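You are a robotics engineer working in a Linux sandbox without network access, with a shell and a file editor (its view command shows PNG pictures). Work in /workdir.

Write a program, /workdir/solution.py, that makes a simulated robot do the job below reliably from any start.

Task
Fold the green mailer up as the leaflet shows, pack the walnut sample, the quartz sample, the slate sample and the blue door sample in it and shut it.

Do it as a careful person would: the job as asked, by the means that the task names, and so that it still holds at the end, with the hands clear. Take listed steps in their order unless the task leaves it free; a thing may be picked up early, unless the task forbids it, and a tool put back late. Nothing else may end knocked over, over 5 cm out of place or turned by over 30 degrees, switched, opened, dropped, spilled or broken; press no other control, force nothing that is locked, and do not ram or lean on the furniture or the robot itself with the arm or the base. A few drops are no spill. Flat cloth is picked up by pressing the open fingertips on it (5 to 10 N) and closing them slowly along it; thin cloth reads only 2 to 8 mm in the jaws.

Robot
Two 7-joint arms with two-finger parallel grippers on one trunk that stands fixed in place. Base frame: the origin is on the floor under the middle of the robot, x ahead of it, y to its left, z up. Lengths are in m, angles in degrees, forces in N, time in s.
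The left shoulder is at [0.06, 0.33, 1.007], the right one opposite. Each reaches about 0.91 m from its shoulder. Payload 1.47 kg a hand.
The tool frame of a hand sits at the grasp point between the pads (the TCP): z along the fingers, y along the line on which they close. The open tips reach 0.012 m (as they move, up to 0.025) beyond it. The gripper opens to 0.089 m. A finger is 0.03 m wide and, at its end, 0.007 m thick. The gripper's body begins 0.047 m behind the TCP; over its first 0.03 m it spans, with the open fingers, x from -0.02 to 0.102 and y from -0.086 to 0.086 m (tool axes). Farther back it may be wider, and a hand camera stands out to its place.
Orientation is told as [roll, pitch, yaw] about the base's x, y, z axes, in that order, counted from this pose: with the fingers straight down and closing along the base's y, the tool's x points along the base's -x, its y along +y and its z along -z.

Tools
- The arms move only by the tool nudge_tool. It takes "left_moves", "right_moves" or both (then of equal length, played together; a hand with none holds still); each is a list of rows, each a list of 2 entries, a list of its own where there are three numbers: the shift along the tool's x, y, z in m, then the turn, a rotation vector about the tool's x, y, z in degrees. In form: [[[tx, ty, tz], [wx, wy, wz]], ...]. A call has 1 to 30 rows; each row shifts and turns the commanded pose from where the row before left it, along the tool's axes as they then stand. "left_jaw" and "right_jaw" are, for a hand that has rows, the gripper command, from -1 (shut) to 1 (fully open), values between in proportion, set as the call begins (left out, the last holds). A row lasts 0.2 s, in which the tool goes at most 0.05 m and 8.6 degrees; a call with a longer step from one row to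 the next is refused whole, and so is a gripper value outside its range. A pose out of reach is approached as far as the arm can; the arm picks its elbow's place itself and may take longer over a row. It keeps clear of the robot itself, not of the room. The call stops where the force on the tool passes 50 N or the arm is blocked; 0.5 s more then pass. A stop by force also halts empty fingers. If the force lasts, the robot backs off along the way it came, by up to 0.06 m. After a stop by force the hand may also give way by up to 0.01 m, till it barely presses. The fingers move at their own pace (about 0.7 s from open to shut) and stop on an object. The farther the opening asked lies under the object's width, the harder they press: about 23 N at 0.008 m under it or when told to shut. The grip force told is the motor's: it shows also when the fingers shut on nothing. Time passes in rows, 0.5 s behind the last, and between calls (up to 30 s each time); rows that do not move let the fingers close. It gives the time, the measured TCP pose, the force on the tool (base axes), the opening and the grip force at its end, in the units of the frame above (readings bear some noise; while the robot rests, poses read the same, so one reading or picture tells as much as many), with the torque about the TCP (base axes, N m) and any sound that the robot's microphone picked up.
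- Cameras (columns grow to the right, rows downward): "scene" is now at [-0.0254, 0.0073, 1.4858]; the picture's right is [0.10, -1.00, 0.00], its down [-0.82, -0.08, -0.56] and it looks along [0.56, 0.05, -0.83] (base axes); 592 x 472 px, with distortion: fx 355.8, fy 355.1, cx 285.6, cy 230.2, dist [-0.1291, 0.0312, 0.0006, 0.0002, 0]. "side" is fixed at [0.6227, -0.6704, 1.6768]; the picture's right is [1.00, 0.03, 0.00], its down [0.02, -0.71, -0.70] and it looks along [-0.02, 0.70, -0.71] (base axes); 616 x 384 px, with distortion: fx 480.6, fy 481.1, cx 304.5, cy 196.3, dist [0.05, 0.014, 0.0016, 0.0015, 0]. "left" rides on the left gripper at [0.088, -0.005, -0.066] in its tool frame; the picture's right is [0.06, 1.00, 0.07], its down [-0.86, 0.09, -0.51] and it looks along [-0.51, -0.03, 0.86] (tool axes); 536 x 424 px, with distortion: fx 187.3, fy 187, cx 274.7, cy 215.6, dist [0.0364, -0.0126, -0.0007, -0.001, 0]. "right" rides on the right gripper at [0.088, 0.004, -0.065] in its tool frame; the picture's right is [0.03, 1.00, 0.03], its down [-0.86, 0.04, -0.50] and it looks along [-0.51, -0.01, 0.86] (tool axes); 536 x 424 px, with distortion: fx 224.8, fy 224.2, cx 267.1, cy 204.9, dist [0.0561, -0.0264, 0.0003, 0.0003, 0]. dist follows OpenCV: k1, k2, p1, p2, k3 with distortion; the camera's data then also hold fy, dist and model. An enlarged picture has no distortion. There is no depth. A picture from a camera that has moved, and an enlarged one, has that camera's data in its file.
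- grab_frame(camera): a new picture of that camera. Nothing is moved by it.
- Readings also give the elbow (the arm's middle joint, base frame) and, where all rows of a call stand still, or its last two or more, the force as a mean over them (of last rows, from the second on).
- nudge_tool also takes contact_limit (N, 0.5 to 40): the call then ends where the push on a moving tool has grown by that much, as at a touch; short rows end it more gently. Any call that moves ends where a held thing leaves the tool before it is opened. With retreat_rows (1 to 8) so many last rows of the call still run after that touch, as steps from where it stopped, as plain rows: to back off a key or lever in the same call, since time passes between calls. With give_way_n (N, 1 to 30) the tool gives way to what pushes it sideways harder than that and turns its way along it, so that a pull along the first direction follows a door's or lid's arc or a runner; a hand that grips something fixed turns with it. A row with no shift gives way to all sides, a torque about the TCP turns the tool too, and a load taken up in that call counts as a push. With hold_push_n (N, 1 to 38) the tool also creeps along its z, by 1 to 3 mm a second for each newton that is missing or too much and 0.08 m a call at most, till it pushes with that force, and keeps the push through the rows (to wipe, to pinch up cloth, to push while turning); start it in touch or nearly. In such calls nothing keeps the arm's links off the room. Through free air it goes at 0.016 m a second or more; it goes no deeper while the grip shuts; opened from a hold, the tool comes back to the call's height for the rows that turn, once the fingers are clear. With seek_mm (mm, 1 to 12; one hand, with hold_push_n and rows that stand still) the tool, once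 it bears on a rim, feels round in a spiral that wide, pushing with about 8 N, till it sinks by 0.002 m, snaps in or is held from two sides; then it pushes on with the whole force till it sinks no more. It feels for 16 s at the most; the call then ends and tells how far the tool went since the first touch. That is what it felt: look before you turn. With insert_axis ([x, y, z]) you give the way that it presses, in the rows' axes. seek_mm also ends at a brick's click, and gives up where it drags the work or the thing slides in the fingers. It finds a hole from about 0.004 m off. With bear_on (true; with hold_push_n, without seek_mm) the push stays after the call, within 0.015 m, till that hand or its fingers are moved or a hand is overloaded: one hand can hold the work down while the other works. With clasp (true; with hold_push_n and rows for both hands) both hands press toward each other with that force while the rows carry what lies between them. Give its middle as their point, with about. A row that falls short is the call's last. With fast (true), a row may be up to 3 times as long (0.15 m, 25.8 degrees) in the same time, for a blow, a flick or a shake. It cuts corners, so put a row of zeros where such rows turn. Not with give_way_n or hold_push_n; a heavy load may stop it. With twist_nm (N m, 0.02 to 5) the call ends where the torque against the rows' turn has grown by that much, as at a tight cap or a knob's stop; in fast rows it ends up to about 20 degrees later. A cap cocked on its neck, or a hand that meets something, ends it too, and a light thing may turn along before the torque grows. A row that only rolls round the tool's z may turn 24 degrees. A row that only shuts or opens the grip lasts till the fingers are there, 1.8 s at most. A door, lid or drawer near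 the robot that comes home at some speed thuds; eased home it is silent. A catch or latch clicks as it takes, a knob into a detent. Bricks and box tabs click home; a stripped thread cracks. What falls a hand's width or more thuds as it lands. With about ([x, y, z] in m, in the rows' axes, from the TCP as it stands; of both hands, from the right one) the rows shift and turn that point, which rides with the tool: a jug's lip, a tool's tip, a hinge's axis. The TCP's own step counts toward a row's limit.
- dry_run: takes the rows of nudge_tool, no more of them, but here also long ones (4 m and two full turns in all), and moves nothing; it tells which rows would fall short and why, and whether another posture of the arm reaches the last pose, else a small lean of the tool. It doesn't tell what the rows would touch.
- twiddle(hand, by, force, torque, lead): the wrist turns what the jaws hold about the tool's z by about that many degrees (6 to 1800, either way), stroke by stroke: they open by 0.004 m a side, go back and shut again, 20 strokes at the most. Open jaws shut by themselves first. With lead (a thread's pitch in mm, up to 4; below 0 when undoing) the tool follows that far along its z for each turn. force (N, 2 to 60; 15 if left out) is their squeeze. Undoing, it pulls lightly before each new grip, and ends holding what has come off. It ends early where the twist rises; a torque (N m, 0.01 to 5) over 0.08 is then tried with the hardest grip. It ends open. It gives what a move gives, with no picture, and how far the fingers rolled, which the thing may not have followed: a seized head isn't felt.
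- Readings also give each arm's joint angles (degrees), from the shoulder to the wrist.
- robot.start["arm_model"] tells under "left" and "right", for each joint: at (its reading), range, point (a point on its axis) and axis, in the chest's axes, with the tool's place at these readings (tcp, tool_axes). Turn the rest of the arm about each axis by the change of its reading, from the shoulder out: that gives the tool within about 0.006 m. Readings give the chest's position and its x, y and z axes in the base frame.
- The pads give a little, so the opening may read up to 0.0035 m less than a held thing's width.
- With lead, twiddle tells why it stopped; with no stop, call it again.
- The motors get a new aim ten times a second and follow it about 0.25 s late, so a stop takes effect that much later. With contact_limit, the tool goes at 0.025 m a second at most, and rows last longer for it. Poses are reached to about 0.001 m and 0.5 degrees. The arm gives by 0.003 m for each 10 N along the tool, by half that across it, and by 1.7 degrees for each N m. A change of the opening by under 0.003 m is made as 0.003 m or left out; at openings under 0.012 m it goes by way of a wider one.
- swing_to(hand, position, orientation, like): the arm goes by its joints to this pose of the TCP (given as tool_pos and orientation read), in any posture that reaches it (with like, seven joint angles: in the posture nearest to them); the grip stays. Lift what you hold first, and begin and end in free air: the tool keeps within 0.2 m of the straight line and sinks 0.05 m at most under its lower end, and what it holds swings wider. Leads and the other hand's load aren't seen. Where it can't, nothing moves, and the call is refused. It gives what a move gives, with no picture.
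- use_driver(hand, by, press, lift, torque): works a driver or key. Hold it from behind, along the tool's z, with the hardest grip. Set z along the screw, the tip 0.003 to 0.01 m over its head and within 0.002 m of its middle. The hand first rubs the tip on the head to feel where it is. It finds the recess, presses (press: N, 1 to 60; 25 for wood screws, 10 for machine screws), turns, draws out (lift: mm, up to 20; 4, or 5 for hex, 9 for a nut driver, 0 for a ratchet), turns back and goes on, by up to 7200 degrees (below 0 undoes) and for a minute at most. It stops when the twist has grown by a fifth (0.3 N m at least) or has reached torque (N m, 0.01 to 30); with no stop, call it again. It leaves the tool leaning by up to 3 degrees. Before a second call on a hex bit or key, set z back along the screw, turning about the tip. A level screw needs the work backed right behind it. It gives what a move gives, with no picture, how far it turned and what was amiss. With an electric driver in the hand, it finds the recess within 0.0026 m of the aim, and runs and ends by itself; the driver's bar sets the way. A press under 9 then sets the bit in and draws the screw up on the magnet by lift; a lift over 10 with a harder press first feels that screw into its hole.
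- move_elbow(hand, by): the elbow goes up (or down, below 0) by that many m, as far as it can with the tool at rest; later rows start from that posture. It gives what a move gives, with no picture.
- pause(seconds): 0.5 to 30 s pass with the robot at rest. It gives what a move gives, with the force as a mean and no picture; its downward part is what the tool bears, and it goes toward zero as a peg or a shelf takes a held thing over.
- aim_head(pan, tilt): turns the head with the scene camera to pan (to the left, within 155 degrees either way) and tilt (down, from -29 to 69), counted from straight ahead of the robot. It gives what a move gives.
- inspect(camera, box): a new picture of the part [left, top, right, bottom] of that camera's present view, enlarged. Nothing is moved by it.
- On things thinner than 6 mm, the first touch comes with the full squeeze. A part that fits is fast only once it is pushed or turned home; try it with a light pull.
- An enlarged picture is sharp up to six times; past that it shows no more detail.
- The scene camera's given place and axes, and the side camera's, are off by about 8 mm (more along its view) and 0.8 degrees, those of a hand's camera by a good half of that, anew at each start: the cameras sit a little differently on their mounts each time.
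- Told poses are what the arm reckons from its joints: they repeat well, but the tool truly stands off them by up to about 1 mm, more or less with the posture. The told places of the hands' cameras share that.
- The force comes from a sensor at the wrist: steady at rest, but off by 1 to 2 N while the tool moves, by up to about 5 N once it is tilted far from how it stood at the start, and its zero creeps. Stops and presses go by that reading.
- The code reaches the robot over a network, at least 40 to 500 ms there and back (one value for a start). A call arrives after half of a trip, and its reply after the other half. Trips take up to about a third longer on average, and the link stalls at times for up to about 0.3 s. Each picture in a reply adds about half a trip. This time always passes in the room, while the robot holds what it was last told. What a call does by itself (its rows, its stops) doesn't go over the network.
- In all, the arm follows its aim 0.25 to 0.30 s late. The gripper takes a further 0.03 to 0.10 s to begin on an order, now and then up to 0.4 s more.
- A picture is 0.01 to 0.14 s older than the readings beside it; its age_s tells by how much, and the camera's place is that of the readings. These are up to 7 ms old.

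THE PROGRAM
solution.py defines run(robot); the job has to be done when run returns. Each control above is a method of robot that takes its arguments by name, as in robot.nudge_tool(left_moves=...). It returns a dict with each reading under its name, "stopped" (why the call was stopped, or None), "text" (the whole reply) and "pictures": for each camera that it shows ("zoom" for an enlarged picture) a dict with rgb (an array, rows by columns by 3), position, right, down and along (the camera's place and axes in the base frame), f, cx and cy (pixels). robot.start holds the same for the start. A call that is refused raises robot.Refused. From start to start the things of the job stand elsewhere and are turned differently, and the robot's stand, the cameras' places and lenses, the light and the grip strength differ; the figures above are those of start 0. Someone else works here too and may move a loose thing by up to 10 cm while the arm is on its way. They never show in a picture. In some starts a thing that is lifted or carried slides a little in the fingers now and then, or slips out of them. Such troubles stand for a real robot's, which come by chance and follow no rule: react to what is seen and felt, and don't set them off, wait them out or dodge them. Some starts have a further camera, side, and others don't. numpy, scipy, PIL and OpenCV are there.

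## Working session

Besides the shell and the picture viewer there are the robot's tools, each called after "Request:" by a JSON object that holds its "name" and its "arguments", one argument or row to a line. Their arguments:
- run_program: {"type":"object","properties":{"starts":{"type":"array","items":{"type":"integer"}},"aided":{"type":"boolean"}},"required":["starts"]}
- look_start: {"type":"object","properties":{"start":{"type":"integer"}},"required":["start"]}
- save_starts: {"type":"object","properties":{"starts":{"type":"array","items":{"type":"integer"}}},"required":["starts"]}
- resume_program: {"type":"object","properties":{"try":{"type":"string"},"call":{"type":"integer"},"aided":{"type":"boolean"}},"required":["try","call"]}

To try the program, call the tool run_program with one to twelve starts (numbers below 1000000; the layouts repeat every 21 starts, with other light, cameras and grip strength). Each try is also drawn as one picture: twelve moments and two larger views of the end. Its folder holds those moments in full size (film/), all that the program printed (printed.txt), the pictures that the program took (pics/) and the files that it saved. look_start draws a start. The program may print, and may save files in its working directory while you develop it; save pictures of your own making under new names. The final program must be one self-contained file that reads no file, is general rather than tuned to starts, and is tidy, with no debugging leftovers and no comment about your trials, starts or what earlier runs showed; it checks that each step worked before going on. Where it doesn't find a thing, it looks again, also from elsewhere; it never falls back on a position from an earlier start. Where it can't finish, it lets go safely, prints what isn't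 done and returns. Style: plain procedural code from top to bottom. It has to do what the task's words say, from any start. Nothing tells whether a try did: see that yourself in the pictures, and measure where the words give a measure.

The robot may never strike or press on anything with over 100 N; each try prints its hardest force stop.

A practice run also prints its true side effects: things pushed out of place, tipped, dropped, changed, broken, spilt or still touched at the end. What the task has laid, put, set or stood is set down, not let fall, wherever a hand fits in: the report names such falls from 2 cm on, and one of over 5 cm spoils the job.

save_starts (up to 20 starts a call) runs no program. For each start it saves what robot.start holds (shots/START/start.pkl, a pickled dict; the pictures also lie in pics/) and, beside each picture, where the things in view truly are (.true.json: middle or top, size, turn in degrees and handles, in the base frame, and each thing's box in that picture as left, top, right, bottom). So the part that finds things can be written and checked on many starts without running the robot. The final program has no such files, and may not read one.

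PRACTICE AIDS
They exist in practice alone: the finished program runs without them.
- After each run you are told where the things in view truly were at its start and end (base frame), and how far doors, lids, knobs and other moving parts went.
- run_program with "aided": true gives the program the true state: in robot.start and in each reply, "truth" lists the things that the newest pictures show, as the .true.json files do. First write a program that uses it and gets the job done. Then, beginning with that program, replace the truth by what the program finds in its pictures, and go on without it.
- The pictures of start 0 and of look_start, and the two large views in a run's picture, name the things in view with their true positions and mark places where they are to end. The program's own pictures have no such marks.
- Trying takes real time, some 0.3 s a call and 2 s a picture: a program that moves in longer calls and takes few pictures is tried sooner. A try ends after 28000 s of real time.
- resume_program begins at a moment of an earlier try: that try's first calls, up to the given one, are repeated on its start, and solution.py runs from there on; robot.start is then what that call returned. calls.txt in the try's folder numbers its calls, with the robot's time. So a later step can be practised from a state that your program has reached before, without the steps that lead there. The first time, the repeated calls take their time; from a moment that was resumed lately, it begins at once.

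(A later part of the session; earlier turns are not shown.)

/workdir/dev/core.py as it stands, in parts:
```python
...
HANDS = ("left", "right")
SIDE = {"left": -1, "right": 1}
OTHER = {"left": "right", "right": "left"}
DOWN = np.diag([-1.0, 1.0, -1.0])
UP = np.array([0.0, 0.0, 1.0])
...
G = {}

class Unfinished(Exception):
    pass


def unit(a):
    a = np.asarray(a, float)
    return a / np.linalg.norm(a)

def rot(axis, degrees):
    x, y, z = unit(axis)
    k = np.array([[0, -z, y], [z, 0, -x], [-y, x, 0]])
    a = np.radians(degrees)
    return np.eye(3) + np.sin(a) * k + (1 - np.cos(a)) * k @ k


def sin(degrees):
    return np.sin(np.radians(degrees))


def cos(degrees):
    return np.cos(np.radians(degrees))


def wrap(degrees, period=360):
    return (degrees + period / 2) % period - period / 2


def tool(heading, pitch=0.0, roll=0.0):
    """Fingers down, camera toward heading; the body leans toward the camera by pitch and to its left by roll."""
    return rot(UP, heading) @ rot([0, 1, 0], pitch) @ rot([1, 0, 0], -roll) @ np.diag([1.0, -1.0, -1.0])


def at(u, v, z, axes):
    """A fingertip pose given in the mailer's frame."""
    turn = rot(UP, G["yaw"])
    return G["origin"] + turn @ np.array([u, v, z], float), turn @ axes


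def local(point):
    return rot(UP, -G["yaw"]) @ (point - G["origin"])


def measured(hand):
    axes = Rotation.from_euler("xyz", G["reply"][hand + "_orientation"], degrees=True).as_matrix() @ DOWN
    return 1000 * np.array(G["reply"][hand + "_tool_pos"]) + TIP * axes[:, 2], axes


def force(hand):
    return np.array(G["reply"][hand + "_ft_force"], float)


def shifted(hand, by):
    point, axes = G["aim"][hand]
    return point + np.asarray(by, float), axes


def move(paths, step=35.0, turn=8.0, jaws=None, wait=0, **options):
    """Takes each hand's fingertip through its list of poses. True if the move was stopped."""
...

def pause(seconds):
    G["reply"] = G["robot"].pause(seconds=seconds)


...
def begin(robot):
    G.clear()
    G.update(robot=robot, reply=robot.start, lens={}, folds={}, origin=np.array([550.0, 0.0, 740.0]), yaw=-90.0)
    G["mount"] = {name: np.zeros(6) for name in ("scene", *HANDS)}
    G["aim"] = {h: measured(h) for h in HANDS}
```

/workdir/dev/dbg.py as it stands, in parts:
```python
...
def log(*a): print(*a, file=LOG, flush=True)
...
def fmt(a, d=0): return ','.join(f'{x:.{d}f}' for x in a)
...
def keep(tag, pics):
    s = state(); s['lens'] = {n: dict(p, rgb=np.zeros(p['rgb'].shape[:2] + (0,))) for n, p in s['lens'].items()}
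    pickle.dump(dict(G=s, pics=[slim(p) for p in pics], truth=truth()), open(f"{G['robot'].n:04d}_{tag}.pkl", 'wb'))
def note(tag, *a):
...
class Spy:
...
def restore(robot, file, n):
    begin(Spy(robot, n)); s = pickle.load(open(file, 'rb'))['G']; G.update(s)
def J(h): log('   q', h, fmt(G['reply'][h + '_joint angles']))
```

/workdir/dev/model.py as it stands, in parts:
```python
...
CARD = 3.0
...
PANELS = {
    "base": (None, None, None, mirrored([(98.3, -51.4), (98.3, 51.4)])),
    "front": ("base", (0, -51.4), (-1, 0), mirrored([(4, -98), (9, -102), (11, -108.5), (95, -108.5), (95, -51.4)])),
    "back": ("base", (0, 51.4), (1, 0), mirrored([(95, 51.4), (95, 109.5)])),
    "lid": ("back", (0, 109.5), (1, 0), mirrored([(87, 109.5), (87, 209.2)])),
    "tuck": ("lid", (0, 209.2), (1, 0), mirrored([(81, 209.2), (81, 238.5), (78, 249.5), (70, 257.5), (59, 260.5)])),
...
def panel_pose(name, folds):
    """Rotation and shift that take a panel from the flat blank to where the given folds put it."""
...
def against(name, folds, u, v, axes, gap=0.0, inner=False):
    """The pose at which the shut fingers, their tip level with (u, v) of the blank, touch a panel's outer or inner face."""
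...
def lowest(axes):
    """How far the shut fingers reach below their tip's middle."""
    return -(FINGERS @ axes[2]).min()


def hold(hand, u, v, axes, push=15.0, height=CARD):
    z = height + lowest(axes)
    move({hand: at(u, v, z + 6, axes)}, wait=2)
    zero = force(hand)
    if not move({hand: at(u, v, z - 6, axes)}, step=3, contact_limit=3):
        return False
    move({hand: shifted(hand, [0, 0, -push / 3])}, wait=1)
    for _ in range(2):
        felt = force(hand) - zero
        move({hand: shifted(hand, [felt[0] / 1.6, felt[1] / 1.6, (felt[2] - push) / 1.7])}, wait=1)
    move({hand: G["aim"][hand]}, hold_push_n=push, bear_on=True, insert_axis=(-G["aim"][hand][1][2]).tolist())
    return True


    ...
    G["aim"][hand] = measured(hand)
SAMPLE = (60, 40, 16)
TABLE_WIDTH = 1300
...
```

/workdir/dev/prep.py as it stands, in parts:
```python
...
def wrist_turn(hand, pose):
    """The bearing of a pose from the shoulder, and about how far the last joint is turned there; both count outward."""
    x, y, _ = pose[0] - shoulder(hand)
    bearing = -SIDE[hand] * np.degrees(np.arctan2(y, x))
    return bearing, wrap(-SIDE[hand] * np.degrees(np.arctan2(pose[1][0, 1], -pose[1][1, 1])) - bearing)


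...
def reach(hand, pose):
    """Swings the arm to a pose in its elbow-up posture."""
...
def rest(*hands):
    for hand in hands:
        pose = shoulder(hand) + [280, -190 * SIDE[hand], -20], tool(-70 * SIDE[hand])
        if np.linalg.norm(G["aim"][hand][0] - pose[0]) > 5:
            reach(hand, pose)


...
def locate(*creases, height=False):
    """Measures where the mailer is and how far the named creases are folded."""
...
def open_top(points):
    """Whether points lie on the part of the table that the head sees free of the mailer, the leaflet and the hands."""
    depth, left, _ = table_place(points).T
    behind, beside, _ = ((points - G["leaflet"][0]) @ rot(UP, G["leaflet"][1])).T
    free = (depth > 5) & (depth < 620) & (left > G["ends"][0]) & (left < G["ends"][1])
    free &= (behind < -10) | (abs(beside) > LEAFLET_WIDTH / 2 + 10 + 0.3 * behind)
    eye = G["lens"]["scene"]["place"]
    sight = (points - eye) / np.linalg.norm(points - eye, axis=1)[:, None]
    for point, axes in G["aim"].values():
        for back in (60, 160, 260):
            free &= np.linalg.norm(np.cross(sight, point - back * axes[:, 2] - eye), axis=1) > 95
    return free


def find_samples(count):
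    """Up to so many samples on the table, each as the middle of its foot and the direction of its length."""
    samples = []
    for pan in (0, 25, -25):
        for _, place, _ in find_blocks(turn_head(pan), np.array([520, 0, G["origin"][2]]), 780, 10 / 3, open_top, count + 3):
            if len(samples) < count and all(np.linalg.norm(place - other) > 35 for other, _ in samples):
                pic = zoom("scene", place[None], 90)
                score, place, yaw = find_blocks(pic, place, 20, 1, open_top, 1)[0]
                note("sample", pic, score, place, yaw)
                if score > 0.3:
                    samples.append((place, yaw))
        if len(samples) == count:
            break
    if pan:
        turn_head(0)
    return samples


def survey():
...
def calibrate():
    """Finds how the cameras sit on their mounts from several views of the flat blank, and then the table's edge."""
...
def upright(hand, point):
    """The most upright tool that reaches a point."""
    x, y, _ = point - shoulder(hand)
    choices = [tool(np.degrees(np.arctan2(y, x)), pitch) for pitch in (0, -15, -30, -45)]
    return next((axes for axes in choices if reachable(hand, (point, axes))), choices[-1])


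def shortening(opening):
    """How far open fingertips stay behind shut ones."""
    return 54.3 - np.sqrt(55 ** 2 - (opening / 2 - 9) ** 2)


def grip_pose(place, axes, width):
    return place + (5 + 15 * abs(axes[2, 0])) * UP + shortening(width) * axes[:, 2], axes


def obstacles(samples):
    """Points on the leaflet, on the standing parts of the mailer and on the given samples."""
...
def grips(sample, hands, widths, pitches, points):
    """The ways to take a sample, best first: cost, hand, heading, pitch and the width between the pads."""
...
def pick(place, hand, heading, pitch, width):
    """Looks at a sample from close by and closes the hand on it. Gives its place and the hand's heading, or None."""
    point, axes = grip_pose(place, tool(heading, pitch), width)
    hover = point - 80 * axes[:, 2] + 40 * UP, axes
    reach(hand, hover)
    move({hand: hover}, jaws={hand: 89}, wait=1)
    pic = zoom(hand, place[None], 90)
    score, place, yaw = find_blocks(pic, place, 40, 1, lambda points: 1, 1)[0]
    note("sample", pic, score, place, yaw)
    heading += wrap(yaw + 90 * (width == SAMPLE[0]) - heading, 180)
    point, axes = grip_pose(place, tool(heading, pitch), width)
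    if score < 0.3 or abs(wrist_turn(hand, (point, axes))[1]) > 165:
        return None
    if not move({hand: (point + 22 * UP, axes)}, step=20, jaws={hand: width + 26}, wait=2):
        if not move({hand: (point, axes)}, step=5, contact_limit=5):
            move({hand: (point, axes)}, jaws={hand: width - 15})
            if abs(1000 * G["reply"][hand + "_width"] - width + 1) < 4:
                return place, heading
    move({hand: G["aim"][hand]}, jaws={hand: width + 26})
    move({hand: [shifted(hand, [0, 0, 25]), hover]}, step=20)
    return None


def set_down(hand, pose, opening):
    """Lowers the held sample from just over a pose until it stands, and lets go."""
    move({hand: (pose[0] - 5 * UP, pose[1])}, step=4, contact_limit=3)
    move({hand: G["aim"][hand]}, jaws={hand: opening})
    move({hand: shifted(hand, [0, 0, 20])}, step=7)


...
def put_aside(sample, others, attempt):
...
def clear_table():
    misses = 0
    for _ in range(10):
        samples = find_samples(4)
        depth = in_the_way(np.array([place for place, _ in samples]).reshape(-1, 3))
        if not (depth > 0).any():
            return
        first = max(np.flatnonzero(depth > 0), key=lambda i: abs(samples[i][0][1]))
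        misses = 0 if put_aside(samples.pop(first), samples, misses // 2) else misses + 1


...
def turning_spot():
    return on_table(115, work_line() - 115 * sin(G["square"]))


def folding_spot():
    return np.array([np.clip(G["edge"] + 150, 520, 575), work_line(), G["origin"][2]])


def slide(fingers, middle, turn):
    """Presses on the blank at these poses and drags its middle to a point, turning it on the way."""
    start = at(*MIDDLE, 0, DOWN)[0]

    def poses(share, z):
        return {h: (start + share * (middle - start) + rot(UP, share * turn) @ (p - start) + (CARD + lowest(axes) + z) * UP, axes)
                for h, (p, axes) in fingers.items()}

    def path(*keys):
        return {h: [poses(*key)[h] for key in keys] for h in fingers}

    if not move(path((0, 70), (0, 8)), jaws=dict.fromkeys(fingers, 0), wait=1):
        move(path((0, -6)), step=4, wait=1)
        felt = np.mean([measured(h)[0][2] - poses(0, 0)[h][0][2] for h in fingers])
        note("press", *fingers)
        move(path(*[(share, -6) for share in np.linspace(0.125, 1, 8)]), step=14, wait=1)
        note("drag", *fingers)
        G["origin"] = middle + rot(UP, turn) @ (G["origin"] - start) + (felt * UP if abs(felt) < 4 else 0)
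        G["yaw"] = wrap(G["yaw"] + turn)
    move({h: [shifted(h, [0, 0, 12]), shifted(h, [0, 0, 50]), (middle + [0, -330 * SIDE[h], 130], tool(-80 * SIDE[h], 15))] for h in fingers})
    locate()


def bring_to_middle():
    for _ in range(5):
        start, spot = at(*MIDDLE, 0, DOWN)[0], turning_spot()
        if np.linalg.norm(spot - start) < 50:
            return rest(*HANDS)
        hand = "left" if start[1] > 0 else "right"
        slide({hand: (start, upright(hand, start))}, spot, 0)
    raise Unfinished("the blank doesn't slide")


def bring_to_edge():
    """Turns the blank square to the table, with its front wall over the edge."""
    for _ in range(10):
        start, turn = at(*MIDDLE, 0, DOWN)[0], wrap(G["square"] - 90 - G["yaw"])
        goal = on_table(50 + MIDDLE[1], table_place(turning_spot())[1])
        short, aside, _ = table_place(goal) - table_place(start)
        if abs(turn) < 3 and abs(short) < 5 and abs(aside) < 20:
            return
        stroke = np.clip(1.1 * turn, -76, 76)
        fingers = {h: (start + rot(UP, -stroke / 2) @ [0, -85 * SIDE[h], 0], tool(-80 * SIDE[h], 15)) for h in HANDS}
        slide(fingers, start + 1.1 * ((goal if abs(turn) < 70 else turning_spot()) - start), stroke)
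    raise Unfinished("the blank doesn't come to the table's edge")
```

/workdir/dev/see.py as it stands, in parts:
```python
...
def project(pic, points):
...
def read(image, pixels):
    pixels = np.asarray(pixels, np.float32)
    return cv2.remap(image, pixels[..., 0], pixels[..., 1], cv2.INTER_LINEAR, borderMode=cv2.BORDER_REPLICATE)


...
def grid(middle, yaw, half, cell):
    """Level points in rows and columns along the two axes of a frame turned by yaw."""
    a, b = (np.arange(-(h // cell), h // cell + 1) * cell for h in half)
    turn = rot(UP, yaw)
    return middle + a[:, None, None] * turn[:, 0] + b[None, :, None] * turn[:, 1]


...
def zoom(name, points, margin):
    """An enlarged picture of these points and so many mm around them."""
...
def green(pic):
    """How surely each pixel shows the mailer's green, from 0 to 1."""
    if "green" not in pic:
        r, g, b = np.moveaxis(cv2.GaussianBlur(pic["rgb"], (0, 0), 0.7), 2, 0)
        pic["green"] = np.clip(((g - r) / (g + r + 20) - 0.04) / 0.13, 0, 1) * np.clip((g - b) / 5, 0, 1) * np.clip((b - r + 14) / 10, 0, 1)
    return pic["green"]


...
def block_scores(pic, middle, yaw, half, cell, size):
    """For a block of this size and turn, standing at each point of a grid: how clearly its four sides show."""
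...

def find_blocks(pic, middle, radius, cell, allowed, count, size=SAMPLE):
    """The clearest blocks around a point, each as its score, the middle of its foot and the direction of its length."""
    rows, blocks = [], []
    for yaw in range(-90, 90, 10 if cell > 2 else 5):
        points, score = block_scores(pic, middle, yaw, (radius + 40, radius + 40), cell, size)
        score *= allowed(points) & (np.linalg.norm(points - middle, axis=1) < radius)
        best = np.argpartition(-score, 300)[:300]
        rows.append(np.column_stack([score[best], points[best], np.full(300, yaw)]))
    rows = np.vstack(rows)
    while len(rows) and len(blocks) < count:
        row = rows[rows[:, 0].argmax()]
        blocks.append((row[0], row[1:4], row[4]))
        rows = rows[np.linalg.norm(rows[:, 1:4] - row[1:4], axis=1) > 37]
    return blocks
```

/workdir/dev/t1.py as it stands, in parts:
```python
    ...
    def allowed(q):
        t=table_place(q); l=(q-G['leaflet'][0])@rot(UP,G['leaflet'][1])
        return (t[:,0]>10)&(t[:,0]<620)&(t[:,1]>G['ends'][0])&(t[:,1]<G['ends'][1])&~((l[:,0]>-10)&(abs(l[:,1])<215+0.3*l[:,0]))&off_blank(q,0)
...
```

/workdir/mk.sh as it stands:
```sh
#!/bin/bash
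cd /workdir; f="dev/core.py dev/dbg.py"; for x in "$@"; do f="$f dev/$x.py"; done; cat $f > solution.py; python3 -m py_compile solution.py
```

```bash
cd /workdir
python3 - <<'EOF'
s=open('dev/core.py').read()
s=s.replace('''class Unfinished(Exception):
    pass
''','''class Unfinished(Exception):
    """The job can't go on."""


class Hindered(Exception):
    """A step met something unplanned and has to begin again."""
''')
s=s.replace('''def pause(seconds):''','''def go(paths, **options):
    """A move that nothing should stop."""
    if move(paths, **options):
        raise Hindered(G["reply"]["stopped"])


def opening(hand):
    return 1000 * G["reply"][hand + "_width"]


def pause(seconds):''')
open('dev/core.py','w').write(s)
s=open('dev/model.py').read()
a=s.index('def hold('); b=s.index('SAMPLE = ')
s=s[:a]+s[b:]
open('dev/model.py','w').write(s)
s=open('dev/prep.py').read()
s=s.replace('''        move(path((0, -6)), step=4, wait=1)''','''        move(path((0, -5)), step=4, wait=1)''')
s=s.replace('''        move(path(*[(share, -6) for share in np.linspace(0.125, 1, 8)]), step=14, wait=1)
        note("drag", *fingers)
''','''        legs = 1 + int((np.linalg.norm(middle - start) + 1.5 * abs(turn)) / 28)
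        move(path(*[((k + 1) / legs, -5) for k in range(legs)]), wait=1)
''').replace('''        note("press", *fingers)
''','')
s=s.replace('''        G["origin"] = middle + rot(UP, turn) @ (G["origin"] - start) + (felt * UP if abs(felt) < 4 else 0)
        G["yaw"] = wrap(G["yaw"] + turn)
''','''        G["origin"] = start + FOLLOWS * (middle - start) + rot(UP, FOLLOWS * turn) @ (G["origin"] - start) + felt * (abs(felt) < 4) * UP
        G["yaw"] = wrap(G["yaw"] + FOLLOWS * turn)
''').replace("np.clip(1.1 * turn, -76, 76)","np.clip(turn / FOLLOWS, -76, 76)").replace("start + 1.1 * ((goal if abs(turn) < 70 else turning_spot()) - start)","start + ((goal if abs(turn) < 70 else turning_spot()) - start) / FOLLOWS")
s=s.replace("slide({hand: (start, upright(hand, start))}, spot, 0)","slide({hand: (start, upright(hand, start))}, start + 1.08 * (spot - start), 0)").replace("    for _ in range(10):\n        start, turn","    for _ in range(14):\n        start, turn")
s=s.replace('1000 * G["reply"][hand + "_width"]','opening(hand)').replace("def shortening(opening)","def shortening(gap)").replace("(opening / 2 - 9)","(gap / 2 - 9)").replace("pose, opening):","pose, gap):").replace("{hand: opening}","{hand: gap}")
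s=s.replace("(5 + 15 * abs","(6 + 15 * abs")
s=s.replace('''                score, place, yaw = find_blocks(pic, place, 20, 1, open_top, 1)[0]
''','''                score, place, yaw = best_block(pic, place, 25)
''').replace('''    score, place, yaw = find_blocks(pic, place, 40, 1, lambda points: 1, 1)[0]
''','''    score, place, yaw = best_block(pic, place, 45)
''').replace("score > 0.3:","score > CLEAR:").replace("score < 0.3 or","score < CLEAR or")
s=s.replace('''def find_samples(count):''','''def best_block(pic, place, radius):
    """The sample near a place, lying flat or else on its edge."""
    flat = find_blocks(pic, place, radius, 1, 1)[0]
    return flat if flat[0] > CLEAR else max(flat, find_blocks(pic, place, radius, 1, 1, ON_EDGE)[0], key=lambda block: block[0])


def find_samples(count):''').replace("10 / 3, open_top, count + 3)","10 / 3, count + 3, allowed=open_top)").replace("sees free of the mailer, the leaflet","sees free of the leaflet")
open('dev/prep.py','w').write(s)
s=open('dev/see.py').read()
a=s.index('def find_blocks')
s=s[:a]+'''def find_blocks(pic, middle, radius, cell, count, size=SAMPLE, allowed=None):
    """The clearest blocks around a point, each as its score, the middle of its foot and the direction of its length."""
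    rows, blocks = [], []
    for yaw in range(-90, 90, 10 if cell > 2 else 3):
        points, score = block_scores(pic, middle, yaw, (radius + 40, radius + 40), cell, size)
        score *= (np.linalg.norm(points - middle, axis=1) < radius) & (allowed(points) if allowed else True)
        best = np.argpartition(-score, 600)[:600]
        tops = points[best, None] + grid(size[2] * UP, yaw, (0.4 * size[0], 0.4 * size[1]), 12).reshape(-1, 3)
        bare = read(green(pic), project(pic, tops)).mean(1) < 0.3
        rows.append(np.column_stack([score[best] * bare, points[best], np.full(600, yaw)]))
    rows = np.vstack(rows)
    while len(rows) and len(blocks) < count:
        row = rows[rows[:, 0].argmax()]
        blocks.append((row[0], row[1:4], row[4]))
        rows = rows[np.linalg.norm(rows[:, 1:4] - row[1:4], axis=1) > 35]
    return blocks
'''
open('dev/see.py','w').write(s)
EOF
cat >> dev/model.py <<'EOF'
ON_EDGE = (60, 16, 40)
CLEAR = 0.35
FOLLOWS = 0.83
EOF
cat > dev/fold.py <<'EOF'


# ---------------------------------------------------------------- holding the mailer

def sided(hand, pitch, forward=0.0):
    """Camera toward the hand's own side; the body leans that way by pitch and toward the front by forward."""
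    return tool(90 - 90 * SIDE[hand], pitch, -SIDE[hand] * forward)


def aside(hand):
    return at(SIDE[hand] * 290, -30, 150, sided(hand, 15))


def hold(hand, u, v, axes, push=22.0):
    """Presses the blank onto the table without pushing it sideways, and keeps pressing."""
    z = CARD + lowest(axes)
    go({hand: at(u, v, z + 7, axes)}, step=15, wait=2)
    zero = force(hand)
    if not move({hand: at(u, v, z - 6, axes)}, step=3, contact_limit=3):
        raise Hindered("the blank wasn't felt")
    go({hand: shifted(hand, [0, 0, -push / 3])}, wait=1)
    for _ in range(2):
        felt = force(hand) - zero
        go({hand: shifted(hand, np.clip([felt[0] / 1.6, felt[1] / 1.6, (felt[2] - push) / 1.7], -8, 8))}, wait=1)
    go({hand: G["aim"][hand]}, hold_push_n=push, bear_on=True, insert_axis=(-G["aim"][hand][1][2]).tolist())
    note("hold", hand); J(hand)


def let_go(hand):
    go({hand: shifted(hand, [0, 0, 35])}, step=12, wait=2)
    G["aim"][hand] = measured(hand)


def pinch_front(hand, u, pitch):
    """Comes in low from the front and takes the standing front wall between the pads."""
    s, axes = SIDE[hand], sided(hand, pitch)
    v = -51.4 - 48 * cos(G["folds"]["front"])
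    go({hand: [at(s * 170, -85, 110, axes), at(s * (u + 10), -85, 78, axes), at(s * u, v, 70, axes)]}, jaws={hand: 22}, wait=1)
    go({hand: at(s * u, v, 35, axes)}, step=5, contact_limit=8)
    go({hand: at(s * u, -51.4, 35, axes)}, jaws={hand: 0}, wait=3)
    note("pinch", hand)
    if not 1.5 < opening(hand) < 4.5:
        raise Hindered("the front wall isn't between the pads")


def leave_front(hand, u, pitch):
    s, axes = SIDE[hand], sided(hand, pitch)
    go({hand: at(s * u, -51.4, 35, axes)}, wait=1)
    go({hand: at(s * u, -51.4, 35, axes)}, jaws={hand: 22}, wait=2)
    move({hand: [at(s * u, -53, 70, axes), at(s * (u + 10), -85, 78, axes), at(s * 170, -85, 110, axes)]})
    go({h: aside(h) for h in HANDS})


def steady(hand, u, pitch, tilt=0.0, press=0.0):
    """The pose of a hand on the front wall that presses the box down, or tips it over its own side."""
    s = SIDE[hand]
    turn, pivot = rot([0, s, 0], tilt), np.array([s * 98.0, 0, 0])
    return at(*(turn @ (np.array([s * u, -51.4, 35 - press]) - pivot) + pivot), turn @ sided(hand, pitch))


# ---------------------------------------------------------------- folding the tray

def behind_tuck(angle, axes, gap=0.0):
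    return against("tuck", {"back": angle - 8, "lid": 9, "tuck": 3}, -68, 230, axes, gap)


def start_back():
    """Rocks the blank over the table's edge, so that a finger gets under its far end, and bends the back wall up."""
    if G["folds"].get("back", 0) < 12:
        bring_to_edge()
    presser, lifter = sided("right", 25, 10), tool(0, -60)
    z, low = CARD + lowest(presser), lowest(lifter) + 5
    go({"right": [at(60, -92, 70, presser), at(25, -92, z + 5, presser)],
        "left": [at(-150, 215, 90, lifter), at(-125, 230, low + 15, lifter)]}, jaws={"left": 0, "right": 0})
    go({"right": at(25, -90, z - 11, presser), "left": at(-125, 230, low, lifter)}, step=4, wait=1)
    note("seesaw", *HANDS); J("left"); J("right")
    go({"left": at(-68, 230, low, lifter)}, step=20)
    go({"right": at(25, -92, z + 3, presser)}, step=4, wait=1)
    go({"right": [at(25, -92, z + 35, presser), at(-15, -12, z + 35, presser)]})
    go({"right": at(-15, -12, z + 7, presser)}, step=6)
    hold("right", -15, -12, presser)
    go({"left": [behind_tuck(a, lifter) for a in (15, 25, 35, 45, 55, 65, 75, 85, 95, 103)]}, step=20, wait=12)
    note("B", *HANDS); J("left")
    go({"left": [behind_tuck(a, lifter) for a in (80, 65, 50, 40)] + [at(-200, 195, 110, lifter)]}, step=25)
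    let_go("right")
    go({"left": [at(-290, 120, 150, tool(90)), aside("left")], "right": [at(40, -40, 80, presser), aside("right")]})
    G["folds"]["back"] = 47
    locate("back")
    return G["folds"]["back"] > 28


def fold_front():
    """Lifts the overhanging front wall from below and folds it far over, so that it springs back to upright."""
    presser, lifter = sided("left", 25), sided("right", 0, 20)

    def below(angle, depth, gap):
        edge = np.array([30, -51.4 - 57 * cos(angle), 57 * sin(angle)])
        return at(*(edge + lifter @ [0, 13 + gap, depth]), lifter)

    def outside(angle):
        axes = sided("right", np.interp(angle, [90, 120], [0, 14]), np.interp(angle, [90, 130], [20, 10]))
        return against("front", {"front": angle}, 30, -95.4, axes)

    go({"left": [at(-60, 0, 90, presser), at(15, 16, 75, presser), at(15, 16, 30, presser)],
        "right": [at(170, -140, 90, lifter), at(30, -140, 60, lifter), below(0, -15, 12)]}, jaws={"left": 0, "right": 0})
    hold("left", 15, 16, presser)
    go({"right": [below(0, 36, 12), below(0, 36, 2)]}, step=12)
    note("below", *HANDS); J("right")
    go({"right": [below(*key, -2) for key in ((0, 36), (5, 30), (12, 25), (20, 21), (30, 18), (45, 15), (60, 14), (75, 14))]}, step=8)
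    note("F75", *HANDS)
    go({"right": [outside(a) for a in (90, 105, 120, 135, 142, 150)]}, step=10)
    go({"right": shifted("right", [0, 0, -6])}, step=3, wait=20)
    note("F150", *HANDS); J("right")
    go({"right": [outside(a) for a in (135, 110, 90, 70)] + [at(30, -95, 90, lifter)]}, step=15)
    let_go("left")
    go({"left": [at(-10, 0, 90, presser), aside("left")], "right": [at(120, -95, 110, lifter), aside("right")]})
    G["folds"]["front"] = 84
    locate("front", "back")
    return G["folds"]["front"] > 72


def bring_to_spot():
    """Takes the mailer by its front wall and pushes it well onto the table."""
    pinch_front("right", 30, 10)
    G["origin"], G["yaw"] = folding_spot(), -90.0
    go({"right": steady("right", 30, 10)}, step=15)
    leave_front("right", 30, 10)
    locate("front", "back")
    return at_spot()


def at_spot():
    return np.linalg.norm(G["origin"] - folding_spot()) < 30 and abs(wrap(G["yaw"] + 90)) < 8


def finish_back():
    """Folds the back wall far over, so that it springs back to upright."""
    presser, lifter, pusher = sided("right", 33), tool(0, -50), tool(0, -25, 8)
    first = min(G["folds"]["back"] - 10, 70)

    def upon(angle, u, v):
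        return against("lid" if v > 125 else "back", {"back": angle}, u, v, pusher)

    entry = behind_tuck(first, lifter)
    beside = entry[0] + rot(UP, G["yaw"]) @ [-120, 0, 0], entry[1]
    go({"left": [at(-290, 120, 150, tool(90)), beside], "right": [at(170, -10, 100, presser), at(125, -12, 50, presser)]}, jaws={"left": 0, "right": 0})
    hold("right", 125, -12, presser)
    go({"left": entry})
    go({"left": [behind_tuck(a, lifter) for a in np.linspace(first, 146, 9)]}, step=20)
    note("B146", *HANDS); J("left")
    go({"left": [upon(140, -20, 170), upon(141, 20, 97), upon(150, 20, 97)]}, step=12)
    go({"left": shifted("left", [0, 0, -7])}, step=3, wait=20)
    note("B150", *HANDS); J("left")
    go({"left": [upon(140, 20, 97), upon(130, -20, 170)] + [behind_tuck(a, lifter) for a in (125, 110, 95, 80, 70)]}, step=20)
    go({"left": shifted("left", rot(UP, G["yaw"]) @ [-130, 0, 0])})
    let_go("right")
    go({"left": [at(-290, 120, 150, tool(90)), aside("left")], "right": [at(170, -10, 100, presser), aside("right")]})
    G["folds"]["back"] = 85
    locate("front", "back", "lid")
    return G["folds"]["back"] > 77


def fold_ears(hand):
    """Sweeps the two ears of one side far in, low down, so that they spring back to square."""
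    s, holder = SIDE[hand], OTHER[hand]
    ears = hand + " back ear", hand + " front ear"

    def back(angle, gap=0):
        axes = sided(hand, np.interp(angle, [50, 130], [33, 22]), np.interp(angle, [10, 90], [-5, 18]))
        return against(ears[0], {"back": 89, ears[0]: angle}, s * 125, 55.4 + lowest(axes), axes, gap)

    def front(angle, gap=0):
        axes = sided(hand, 20, np.interp(angle, [30, 130], [12, -4]))
        return against(ears[1], {"front": 90, ears[1]: angle}, s * 125, -55.4 - lowest(axes), axes, gap)

    pinch_front(holder, 45, 25)
    go({holder: steady(holder, 45, 25, press=7), hand: at(s * 200, 0, 70, sided(hand, 25))}, jaws={hand: 0})
    for ear, touch, v in zip(ears, (back, front), (90, -90)):
        if G["folds"].get(ear, 0) < 76:
            entry = touch(-10, 10)
            go({hand: [(at(s * 180, v, 25, DOWN)[0], entry[1]), entry]}, step=25)
            go({hand: [touch(a) for a in (0, 15, 30, 45, 60, 75, 90, 105, 120, 135, 149)]}, step=10, wait=12)
            note(ear, *HANDS)
            go({hand: [touch(a) for a in (130, 110, 90, 70)] + [at(s * 180, v / 5, 25, sided(hand, 20))]}, step=18)
            G["folds"][ear] = 86
    go({hand: [at(s * 220, 0, 80, sided(hand, 20)), aside(hand)]})
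    leave_front(holder, 45, 25)
    locate("front", "back", "lid", *ears)
    return min(G["folds"][ear] for ear in ears) > 70


def behind_wing(hand, angle, gap=0.0, back=89.5):
    folds = {"back": back, "lid": np.interp(angle, [0, 20, 60, 90, 130], [0, 6, 4, 0, -9]), hand + " wing": angle}
    return against(hand + " wing", folds, SIDE[hand] * 123, 165, sided(hand, 70), gap)


def roll_side(hand):
    """Raises a side flap, rolls its inner wall over the ears and presses its tab into the slot."""
    s, holder = SIDE[hand], OTHER[hand]
    creases = hand + " outer", hand + " top", hand + " inner"

    def under(outer, bend, pitch):
        axes = sided(hand, pitch)
        turn, shift = panel_pose(creases[2], dict(zip(creases, (outer, bend, bend))))
        return at(*(turn @ [s * 203, -10, 0] + shift + 15 * axes[:, 0]), axes)

    def over(u, z, pitch=0):
        axes = sided(hand, pitch)
        return at(*(np.array([s * u, -20, z]) - 15 * axes[:, 0]), axes)

    pinch_front(holder, 45, 25)
    go({holder: steady(holder, 45, 25, press=9), hand: aside(hand)}, jaws={hand: 0})
    if G["folds"]["back"] < 85:
        beyond = at(s * 200, 110, 125, sided(hand, 70))
        go({hand: [beyond, behind_wing(hand, 0, 8, 72)]})
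        go({hand: behind_wing(hand, 0, 0, 97)}, step=12, wait=3)
        go({hand: [behind_wing(hand, 0, 8, 78), beyond, aside(hand)]})
        note("straight")
    if G["folds"].get(creases[0], 0) < 25:
        axes = sided(hand, 42)
        z = lowest(axes) + 4
        go({hand: [at(s * 260, -10, 70, axes), at(s * 250, -10, z, axes)], holder: [steady(holder, 45, 25), steady(holder, 45, 25, tilt=9)]}, step=20, turn=4, wait=1)
        go({hand: at(s * 207, -10, z, axes)}, step=15)
        note("under", *HANDS)
        go({holder: [steady(holder, 45, 25), steady(holder, 45, 25, press=9)]}, turn=3, wait=1)
        lift = (10, 5, 42), (20, 7, 42), (35, 8, 40), (50, 8, 35), (65, 8, 25), (80, 8, 15), (90, 10, 10), (90, 20, 10), (90, 30, 10), (90, 40, 5)
        go({hand: [under(*key) for key in lift]}, step=10)
    else:
        go({hand: [over(260, 70), over(200, 25)]})
        go({hand: [over(165, 35), over(131, 52), over(129, 62), over(120, 65)]}, step=8)
    note("lift", *HANDS)
    go({hand: [over(86, 64), over(87, 58), over(86, 52), over(85, 46)]}, step=4, wait=15)
    note("top", *HANDS)
    go({hand: [over(*key) for key in ((82, 56), (62, 42), (64, 30), (68, 20), (74, 14), (84, 13, -3))]}, step=10)
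    go({hand: [over(92, 16, -3), over(104, 22, -3)]}, step=3, wait=5)
    note("push", *HANDS)
    go({hand: [over(102, 18, -3), over(92, 11, -3)]}, step=2)
    go({hand: [over(75, 18), over(75, 72), at(s * 97, -10, 70, sided(hand, 0))]}, wait=1)
    if move({hand: at(s * 97, -10, 54, sided(hand, 0))}, step=3, contact_limit=2):
        note("touch", hand)
        go({hand: shifted(hand, [0, 0, -16])}, step=3, wait=6)
        note("press", hand)
    seated = 58 < local(measured(hand)[0])[2] < 61.5
    go({hand: [at(s * 97, -10, 80, sided(hand, 0)), aside(hand)]})
    leave_front(holder, 45, 25)
    G["folds"].update(zip(creases, (89.5, 94, 85.4) if seated else (50, 40, 65)), front=89, back=89)
    locate("back", "lid", creases[0])
    return seated and G["folds"][creases[0]] > 80


# ---------------------------------------------------------------- packing

def look_inside(hand):
    """The samples seen in the tray, each as its place in the mailer's frame and points on its top."""
    reach(hand, at(-SIDE[hand] * 10, -25, 245, sided(hand, 0)))
    go({hand: G["aim"][hand]}, jaws={hand: 89}, wait=1)
    pic = zoom(hand, grid(G["origin"], G["yaw"], (100, 50), 50).reshape(-1, 3), 30)
    blocks, packed = [], []
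    for size, z in ((SAMPLE, CARD), (SAMPLE, CARD + SAMPLE[2]), (ON_EDGE, CARD)):
        blocks += [(*block, size) for block in find_blocks(pic, G["origin"] + z * UP, 85, 1, 4, size, in_tray)]
    for score, place, yaw, size in sorted(blocks, key=lambda block: -block[0]):
        if score > CLEAR and all(np.linalg.norm((local(place) - other)[:2]) > 30 for other, _ in packed):
            packed.append((local(place), grid(local(place) + size[2] * UP, yaw - G["yaw"], (size[0] / 2, size[1] / 2), 2).reshape(-1, 3)))
    keep("inside", [pic]); log("inside", [(round(b[0], 2), fmt(local(b[1])), b[3][2]) for b in sorted(blocks, key=lambda b: -b[0])[:6]], len(packed))
    return packed


def in_tray(points):
    u, v, _ = ((points - G["origin"]) @ rot(UP, G["yaw"])).T
    return (abs(u) < 84) & (abs(v) < 44)


def free_slot(packed):
    """Where the next sample goes: on the floor if there is room for it and the fingers, else on another sample."""
    tops = np.vstack([top for _, top in packed] + [np.zeros((0, 3))])
    for v in (26, -20, -23):
        for u in (35, -35, 37, -37):
            along, across, _ = abs(tops - [u, v, 0]).T
            if not ((along < 37) & (across < 22)).any():
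                return np.array([u, v, CARD])
    piles = [(tops[(abs(tops - place)[:, :2] < [30, 19]).all(1), 2].max(), np.hypot(*place[:2]), *place[:2]) for place, _ in packed]
    z, _, u, v = min(piles)
    return np.array([np.clip(u, -42, 42), np.clip(v, -20, 24), z])


def fetch(sample, others, slot, attempt):
    """Carries a sample low over the table to the tray's side and over its wall to a slot. Gives the hand, if it was taken."""
    hand = "left" if sample[0][1] > folding_spot()[1] else "right"
    s, width, pitch = SIDE[hand], SAMPLE[0], 18 * (slot[1] > -15)
    choices = [grip for grip in grips(sample, [hand], [width], [pitch], obstacles(others)) if grip[0] < 150]
    if not choices or attempt > 1:
        put_aside(sample, others, attempt // 2)
        return None
    taken = pick(sample[0], hand, choices[0][2], pitch, width)
    if not taken:
        rest(hand)
        return None
    up = grip_pose(taken[0] + 24 * UP, tool(taken[1], pitch), width)
    final = tool(G["yaw"] + 270, pitch)
    keys = (s * 250, 0, 24), (s * 175, -18, 30), (s * 165, -18, 72), (slot[0], -18, 72), (slot[0], slot[1] - 2, 68), (*slot[:2], max(slot[2] + 8, 26)), slot
    way = [grip_pose(at(*key, DOWN)[0], final, width) for key in keys]
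    (_, first), (bearing, last) = wrist_turn(hand, up), wrist_turn(hand, way[0])
    last = wrap(last + 90) - 90
    turning = [(way[0][0], tool(-s * (bearing + turn), pitch)) for turn in np.linspace(first, max(last, -165), 5)[1:]]
    if move({hand: [up] + turning + way[1:-1]}, wait=1):
        go({hand: shifted(hand, [0, 0, 30])}, step=10)
    else:
        set_down(hand, way[-1], width + 4)
        note("down", hand)
    u, v, z = local(G["aim"][hand][0])
    clear = min(v, -22) if abs(u) < 200 else v
    go({hand: [(at(*key, DOWN)[0], G["aim"][hand][1]) for key in ((u, v, max(z, 75)), (u, clear, 110), (u, clear - 20, 260))]})
    return hand


def pull_inward(hand, place, top):
    """Draws a sample that lies where the tuck or a wing has to go away from the wall. False if there was no need."""
    shift = np.array([max(0, -78 - top[:, 0].min()) - max(0, top[:, 0].max() - 78), max(0, -40 - top[:, 1].min()), 0])
    if abs(shift).max() < 5:
        return False
    axes = tool(270, 18 * (place[1] > -15))
    spot = np.array([np.clip(place[0], -65, 65), np.clip(place[1], -30, 28), top[0, 2] + lowest(axes)])
    reach(hand, at(0, -40, 260, axes))
    go({hand: [at(spot[0], -22, 110, axes), at(*spot[:2], 75, axes), at(*spot + 15 * UP, axes)]}, jaws={hand: 0}, wait=1)
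    if move({hand: at(*spot - 8 * UP, axes)}, step=4, contact_limit=3):
        go({hand: [shifted(hand, [0, 0, -3]), shifted(hand, rot(UP, G["yaw"]) @ (1.4 * shift) - 3 * UP)]}, step=5, wait=1)
    go({hand: [shifted(hand, [0, 0, 50]), at(spot[0], -22, 110, axes), at(0, -40, 260, axes)]})
    return True


def pack():
    """Fetches samples until none is left on the table. True if all four are accounted for."""
    packed, count, misses = [], 0, 0
    rest(*HANDS)
    for _ in range(14):
        samples = [sample for sample in find_samples(4 - count) if not in_tray(sample[0][None])[0]]
        if not samples:
            break
        slot = free_slot(packed)
        first = np.argmin([np.linalg.norm(place - G["origin"]) for place, _ in samples])
        hand = fetch(samples.pop(first), samples, slot, misses)
        misses = 0 if hand else misses + 1
        if hand:
            for _ in range(4):
                rest(hand)
                locate()
                packed = look_inside(hand)
                if not any(pull_inward(hand, *block) for block in packed):
                    break
            rest(hand)
            count = len(packed)
        if count >= 4:
            break
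    return count >= 4


# ---------------------------------------------------------------- shutting

def crease_tuck():
    """Takes the tuck by its side edge and turns it far over."""
    def pinch(angle, out=0.0):
        turn, shift = panel_pose("tuck", {**G["folds"], "tuck": angle})
        axes = rot([1, 0, 0], angle) @ sided("left", 70)
        return at(*(turn @ [-66, 236, CARD / 2] + shift - out * axes[:, 2]), axes)

    first = G["folds"].get("tuck", 0)
    pinch_front("right", 30, 10)
    go({"right": steady("right", 30, 10, press=7), "left": [at(-260, 0, 200, sided("left", 40)), pinch(first, 110), pinch(first)]}, jaws={"left": 44})
    go({"left": pinch(first)}, jaws={"left": 0})
    note("tuck", "left")
    if opening("left") < 1.5:
        raise Hindered("the tuck isn't between the pads")
    go({"left": [pinch(a) for a in np.linspace(first, 120, 21)]}, wait=12)
    note("T120", *HANDS); J("left")
    go({"left": [pinch(a) for a in range(114, 65, -8)]})
    go({"left": pinch(66)}, jaws={"left": 30})
    move({"left": pinch(66, 110)})
    go({"left": [pinch(66, 120), pinch(33, 120), pinch(0, 120)]})
    leave_front("right", 30, 10)
    G["folds"]["tuck"] = 66
    locate("lid", "tuck")
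    return G["folds"]["tuck"] > 50


def crease_wing(hand):
    """Sweeps a wing far in, so that it springs back to square."""
    s, holder, wing = SIDE[hand], OTHER[hand], hand + " wing"
    pinch_front(holder, 30, 10)
    go({holder: steady(holder, 30, 10, press=7),
        hand: [at(s * 230, 0, 150, sided(hand, 60)), at(s * 190, 90, 120, sided(hand, 70)), behind_wing(hand, 0, 25)]}, jaws={hand: 0})
    go({hand: [behind_wing(hand, a) for a in range(0, 151, 15)]}, step=10, wait=15)
    note(wing, *HANDS)
    go({hand: [behind_wing(hand, a) for a in (130, 110, 90, 70)] + [at(s * 190, 10, 120, sided(hand, 70)), aside(hand)]}, step=20)
    leave_front(holder, 30, 10)
    G["folds"][wing] = 86
    locate("lid", "tuck", wing)
    return G["folds"][wing] > 77


def shut_lid():
    """Sets the half-open hand astride the lid's corner, steers the tuck inside the front wall and presses the lid home."""
    hand, gap = "right" if G["origin"][1] < 0 else "left", 45

    def outside(name, v, lid, tuck):
        turn, shift = panel_pose(name, {"back": 90, "lid": lid, "tuck": tuck})
        return turn @ [0, v, 0] + shift

    def tips(point, side, lean):
        axes = sided(hand, 0, lean)
        return at(*(point + side * gap / 2 * np.array([0, cos(lean), sin(lean)]) + shortening(gap) * axes[:, 2]), axes)

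    def astride(lid, tuck, rise=0.0):
        near = outside("tuck", 241.2, lid, tuck)
        far = min((outside("lid", v, lid, tuck) for v in np.arange(130, 195, 0.25)), key=lambda p: abs(np.linalg.norm(p - near) - gap))
        return tips(near + rise * UP, 1, max(np.degrees(np.arctan2(far[2] - near[2], far[1] - near[1])), -10))

    folding = (0, 70), (3, 90), (10, 100), (18, 105), (26, 108), (33, 111), (40, 114), (47, 116), (54, 116), (59, 115), (64, 111)
    closing = (70, 14), (77, 9), (84, 3), (90, -2), (93, -2)
    go({hand: [at(SIDE[hand] * 200, 20, 230, sided(hand, 0)), astride(0, 55, 30), astride(0, 55)]}, jaws={hand: gap})
    for pose in [astride(*key) for key in folding] + [tips(outside("lid", 164, lid, 0), -1, lean) for lid, lean in closing]:
        if move({hand: pose}, step=8):
            go({hand: pose}, step=4)
        note("lid", hand)
        if np.linalg.norm(force(hand)) > 20:
            raise Hindered("the lid is caught")
    axes = sided(hand, 0)
    move({hand: shifted(hand, [0, 0, 30])}, step=8)
    go({hand: at(0, -38, 95, axes)}, jaws={hand: 0}, wait=3)
    move({hand: at(0, -38, 55, axes)}, step=4, contact_limit=8)
    note("home", hand)
    pause(3)
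    go({hand: at(0, -38, 80, axes)}, step=5, wait=5)
    move({hand: at(0, -38, 55, axes)}, step=3, contact_limit=1)
    note("check", hand)
    height = local(measured(hand)[0])[2]
    go({hand: [at(0, -38, 120, axes), aside(hand)]})
    G["folds"].update(lid=89, tuck=90)
    locate()
    return height < 66
EOF
cat > dev/main.py <<'EOF'


# ---------------------------------------------------------------- the job

def back_off():
    """Lets go and takes both hands up and out of the way."""
    move({h: measured(h) for h in HANDS}, jaws={h: opening(h) + 18 for h in HANDS if opening(h) > 1}, wait=3)
    for hand in HANDS:
        point, axes = G["aim"][hand] = measured(hand)
        if point[2] < G["origin"][2] + 220:
            out = point - 70 * axes[:, 2] + 10 * UP
            move({hand: out}, step=10)
            move({hand: (np.array([out[0] - 30, out[1], G["origin"][2] + 260]), axes)}, step=20)
    rest(*HANDS)


def work(what, step, *args):
    """Does a step until its check holds, three times at most."""
    for _ in range(3):
        try:
            log("==", what, G["robot"].n, G["reply"]["time_s"]); keep("state", [])
            if G["folds"].get("front", 0) > 72 and step is not bring_to_spot and not at_spot():
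                bring_to_spot()
            if step(*args):
                return
        except Hindered as e:
            log("HINDERED", e)
            back_off()
            locate(*[name for name in PANELS if name in G["folds"] and name.split()[-1] not in ("top", "inner")])
    raise Unfinished("could not " + what)


STEPS = [("raise the back wall", start_back), ("fold the front wall", fold_front), ("move the mailer onto the table", bring_to_spot),
         ("fold the back wall", finish_back), ("fold the left ears", fold_ears, "left"), ("fold the right ears", fold_ears, "right"),
         ("lock the right side", roll_side, "right"), ("lock the left side", roll_side, "left"), ("pack the samples", pack),
         ("fold the tuck", crease_tuck), ("fold the left wing", crease_wing, "left"), ("fold the right wing", crease_wing, "right"),
         ("shut the lid", shut_lid)]


def run(robot):
    try:
        if RESUME:
            restore(robot, *RESUME[:2])
        else:
            begin(Spy(robot))
            survey()
            clear_table()
            locate()
            bring_to_middle()
            calibrate()
        for i, step in enumerate(STEPS):
            G["quiet"] = i > 7
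            if not RESUME or RESUME[2] <= i < RESUME[3]:
                work(*step)
        rest(*HANDS)
        log("DONE", G["reply"]["time_s"])
    except Exception:
        log(traceback.format_exc())
RESUME = None
EOF
sed -i 's/move({hand: out}, step=10)/move({hand: (out, axes)}, step=10)/' dev/main.py
cat > lg <<'EOF'
#!/bin/bash
# lg RUN_startK [from-pattern] [width]
cd /workdir; d=$(ls -d runs/*$1 | tail -1); echo $d; sed -n "/${2:-.}/,/${4:-DONE}/p" $d/log.txt | sed 's/np.float64//g; s/; the commanded pose is now the measured one//' | cut -c1-${3:-230}
EOF
./mk.sh model see prep fold main
```

```text
(no output)
```

Request:
{"name": "run_program", "arguments": {
  "starts": [10],
  "aided": true
}}

```text
start 10: the program ran to its end; ended at 704 s after 297 calls; force stops 1, the hardest at 51 N; side effects: none; picture: runs/043_start10/film.png
truly, at the start (base frame, m): green mailer middle [0.571, -0.088, 0.734], turned -73.0 degrees; walnut sample middle [0.437, -0.343, 0.74], turned -51.0 degrees; green mailer inside top [0.575, -0.087, 0.735], turned -73.0 degrees; quartz sample middle [0.613, 0.23, 0.74], turned 135.0 degrees; slate sample middle [0.603, -0.383, 0.74], turned 25.0 degrees; blue door sample middle [0.432, 0.218, 0.74], turned -130.0 degrees; green mailer left inner wall middle [0.515, 0.095, 0.734], turned to -0.0 degrees (shut 90.0, open 0.0); green mailer left wall top middle [0.524, 0.065, 0.734], turned to -0.0 degrees (shut 90.0, open 0.0); green mailer left outer wall middle [0.533, 0.034, 0.734], turned to -0.0 degrees (shut 90.0, open 0.0); green mailer right inner wall middle [0.627, -0.271, 0.734], turned to -0.0 degrees (shut 90.0, open 0.0); green mailer right front ear middle [0.529, -0.224, 0.734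], turned to -0.0 degrees (shut 90.0, open 0.0); green mailer left front ear middle [0.461, 0.001, 0.734], turned to -0.0 degrees (shut 90.0, open 0.0); green mailer right wall top middle [0.617, -0.241, 0.734], turned to -0.0 degrees (shut 90.0, open 0.0); green mailer right outer wall middle [0.608, -0.21, 0.734], turned to -0.0 degrees (shut 90.0, open 0.0); green mailer left back ear middle [0.612, 0.047, 0.734], turned to 0.0 degrees (shut 90.0, open 0.0); green mailer right back ear middle [0.681, -0.177, 0.734], turned to 0.0 degrees (shut 90.0, open 0.0)
truly, at the end (base frame, m): green mailer middle [0.529, -0.01, 0.734], turned -88.0 degrees; walnut sample middle [0.437, -0.343, 0.74], turned -51.0 degrees; green mailer inside top [0.533, -0.01, 0.735], turned -88.0 degrees; quartz sample middle [0.621, 0.239, 0.74], turned 135.0 degrees; slate sample middle [0.648, -0.431, 0.74], turned 26.0 degrees; blue door sample middle [0.635, 0.343, 0.74], turned -132.0 degrees; green mailer left inner wall middle [0.525, 0.123, 0.801], turned to 48.5 degrees (shut 90.0, open 0.0); green mailer left wall top middle [0.524, 0.135, 0.773], turned to 30.5 degrees (shut 90.0, open 0.0); green mailer left lid wing middle [0.576, 0.099, 0.842], turned to 0.4 degrees (shut 90.0, open 0.0); green mailer right lid wing middle [0.582, -0.117, 0.842], turned to 1.3 degrees (shut 90.0, open 0.0); green mailer right wall top middle [0.532, -0.106, 0.792], turned to 88.5 degrees (shut 90.0, open 0.0); green mailer left outer wall middle [0.525, 0.111, 0.752], turned to 38.3 degrees (shut 90.0, open 0.0); green mailer right outer wall middle [0.532, -0.109, 0.763], turned to 89.5 degrees (shut 90.0, open 0.0); green mailer left front ear middle [0.497, 0.086, 0.761], turned to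 84.7 degrees (shut 90.0, open 0.0); green mailer right front ear middle [0.503, -0.106, 0.761], turned to 89.4 degrees (shut 90.0, open 0.0); green mailer right inner wall middle [0.531, -0.102, 0.764], turned to 90.8 degrees (shut 90.0, open 0.0)
truly, parts that move: green mailer left inner wall turns from 90 (shut) to 0 (open) degrees: -0 at the start, -0 to 103.7 on the way, 48.5 at the end; green mailer left wall top turns from 90 (shut) to 0 (open) degrees: -0 at the start, -0 to 98.8 on the way, 30.5 at the end; green mailer left outer wall turns from 90 (shut) to 0 (open) degrees: -0 at the start, -0 to 90.4 on the way, 38.3 at the end; green mailer right inner wall turns from 90 (shut) to 0 (open) degrees: -0 at the start, -0 to 109.6 on the way, 90.8 at the end; green mailer right front ear turns from 90 (shut) to 0 (open) degrees: -0 at the start, -57.1 to 146.1 on the way, 89.4 at the end; green mailer left front ear turns from 90 (shut) to 0 (open) degrees: -0 at the start, -57.1 to 146 on the way, 84.7 at the end; green mailer right wall top turns from 90 (shut) to 0 (open) degrees: -0 at the start, -0 to 88.5 on the way, 88.5 at the end; green mailer right outer wall turns from 90 (shut) to 0 (open) degrees: -0 at the start, -0 to 90.5 on the way, 89.5 at the end
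```

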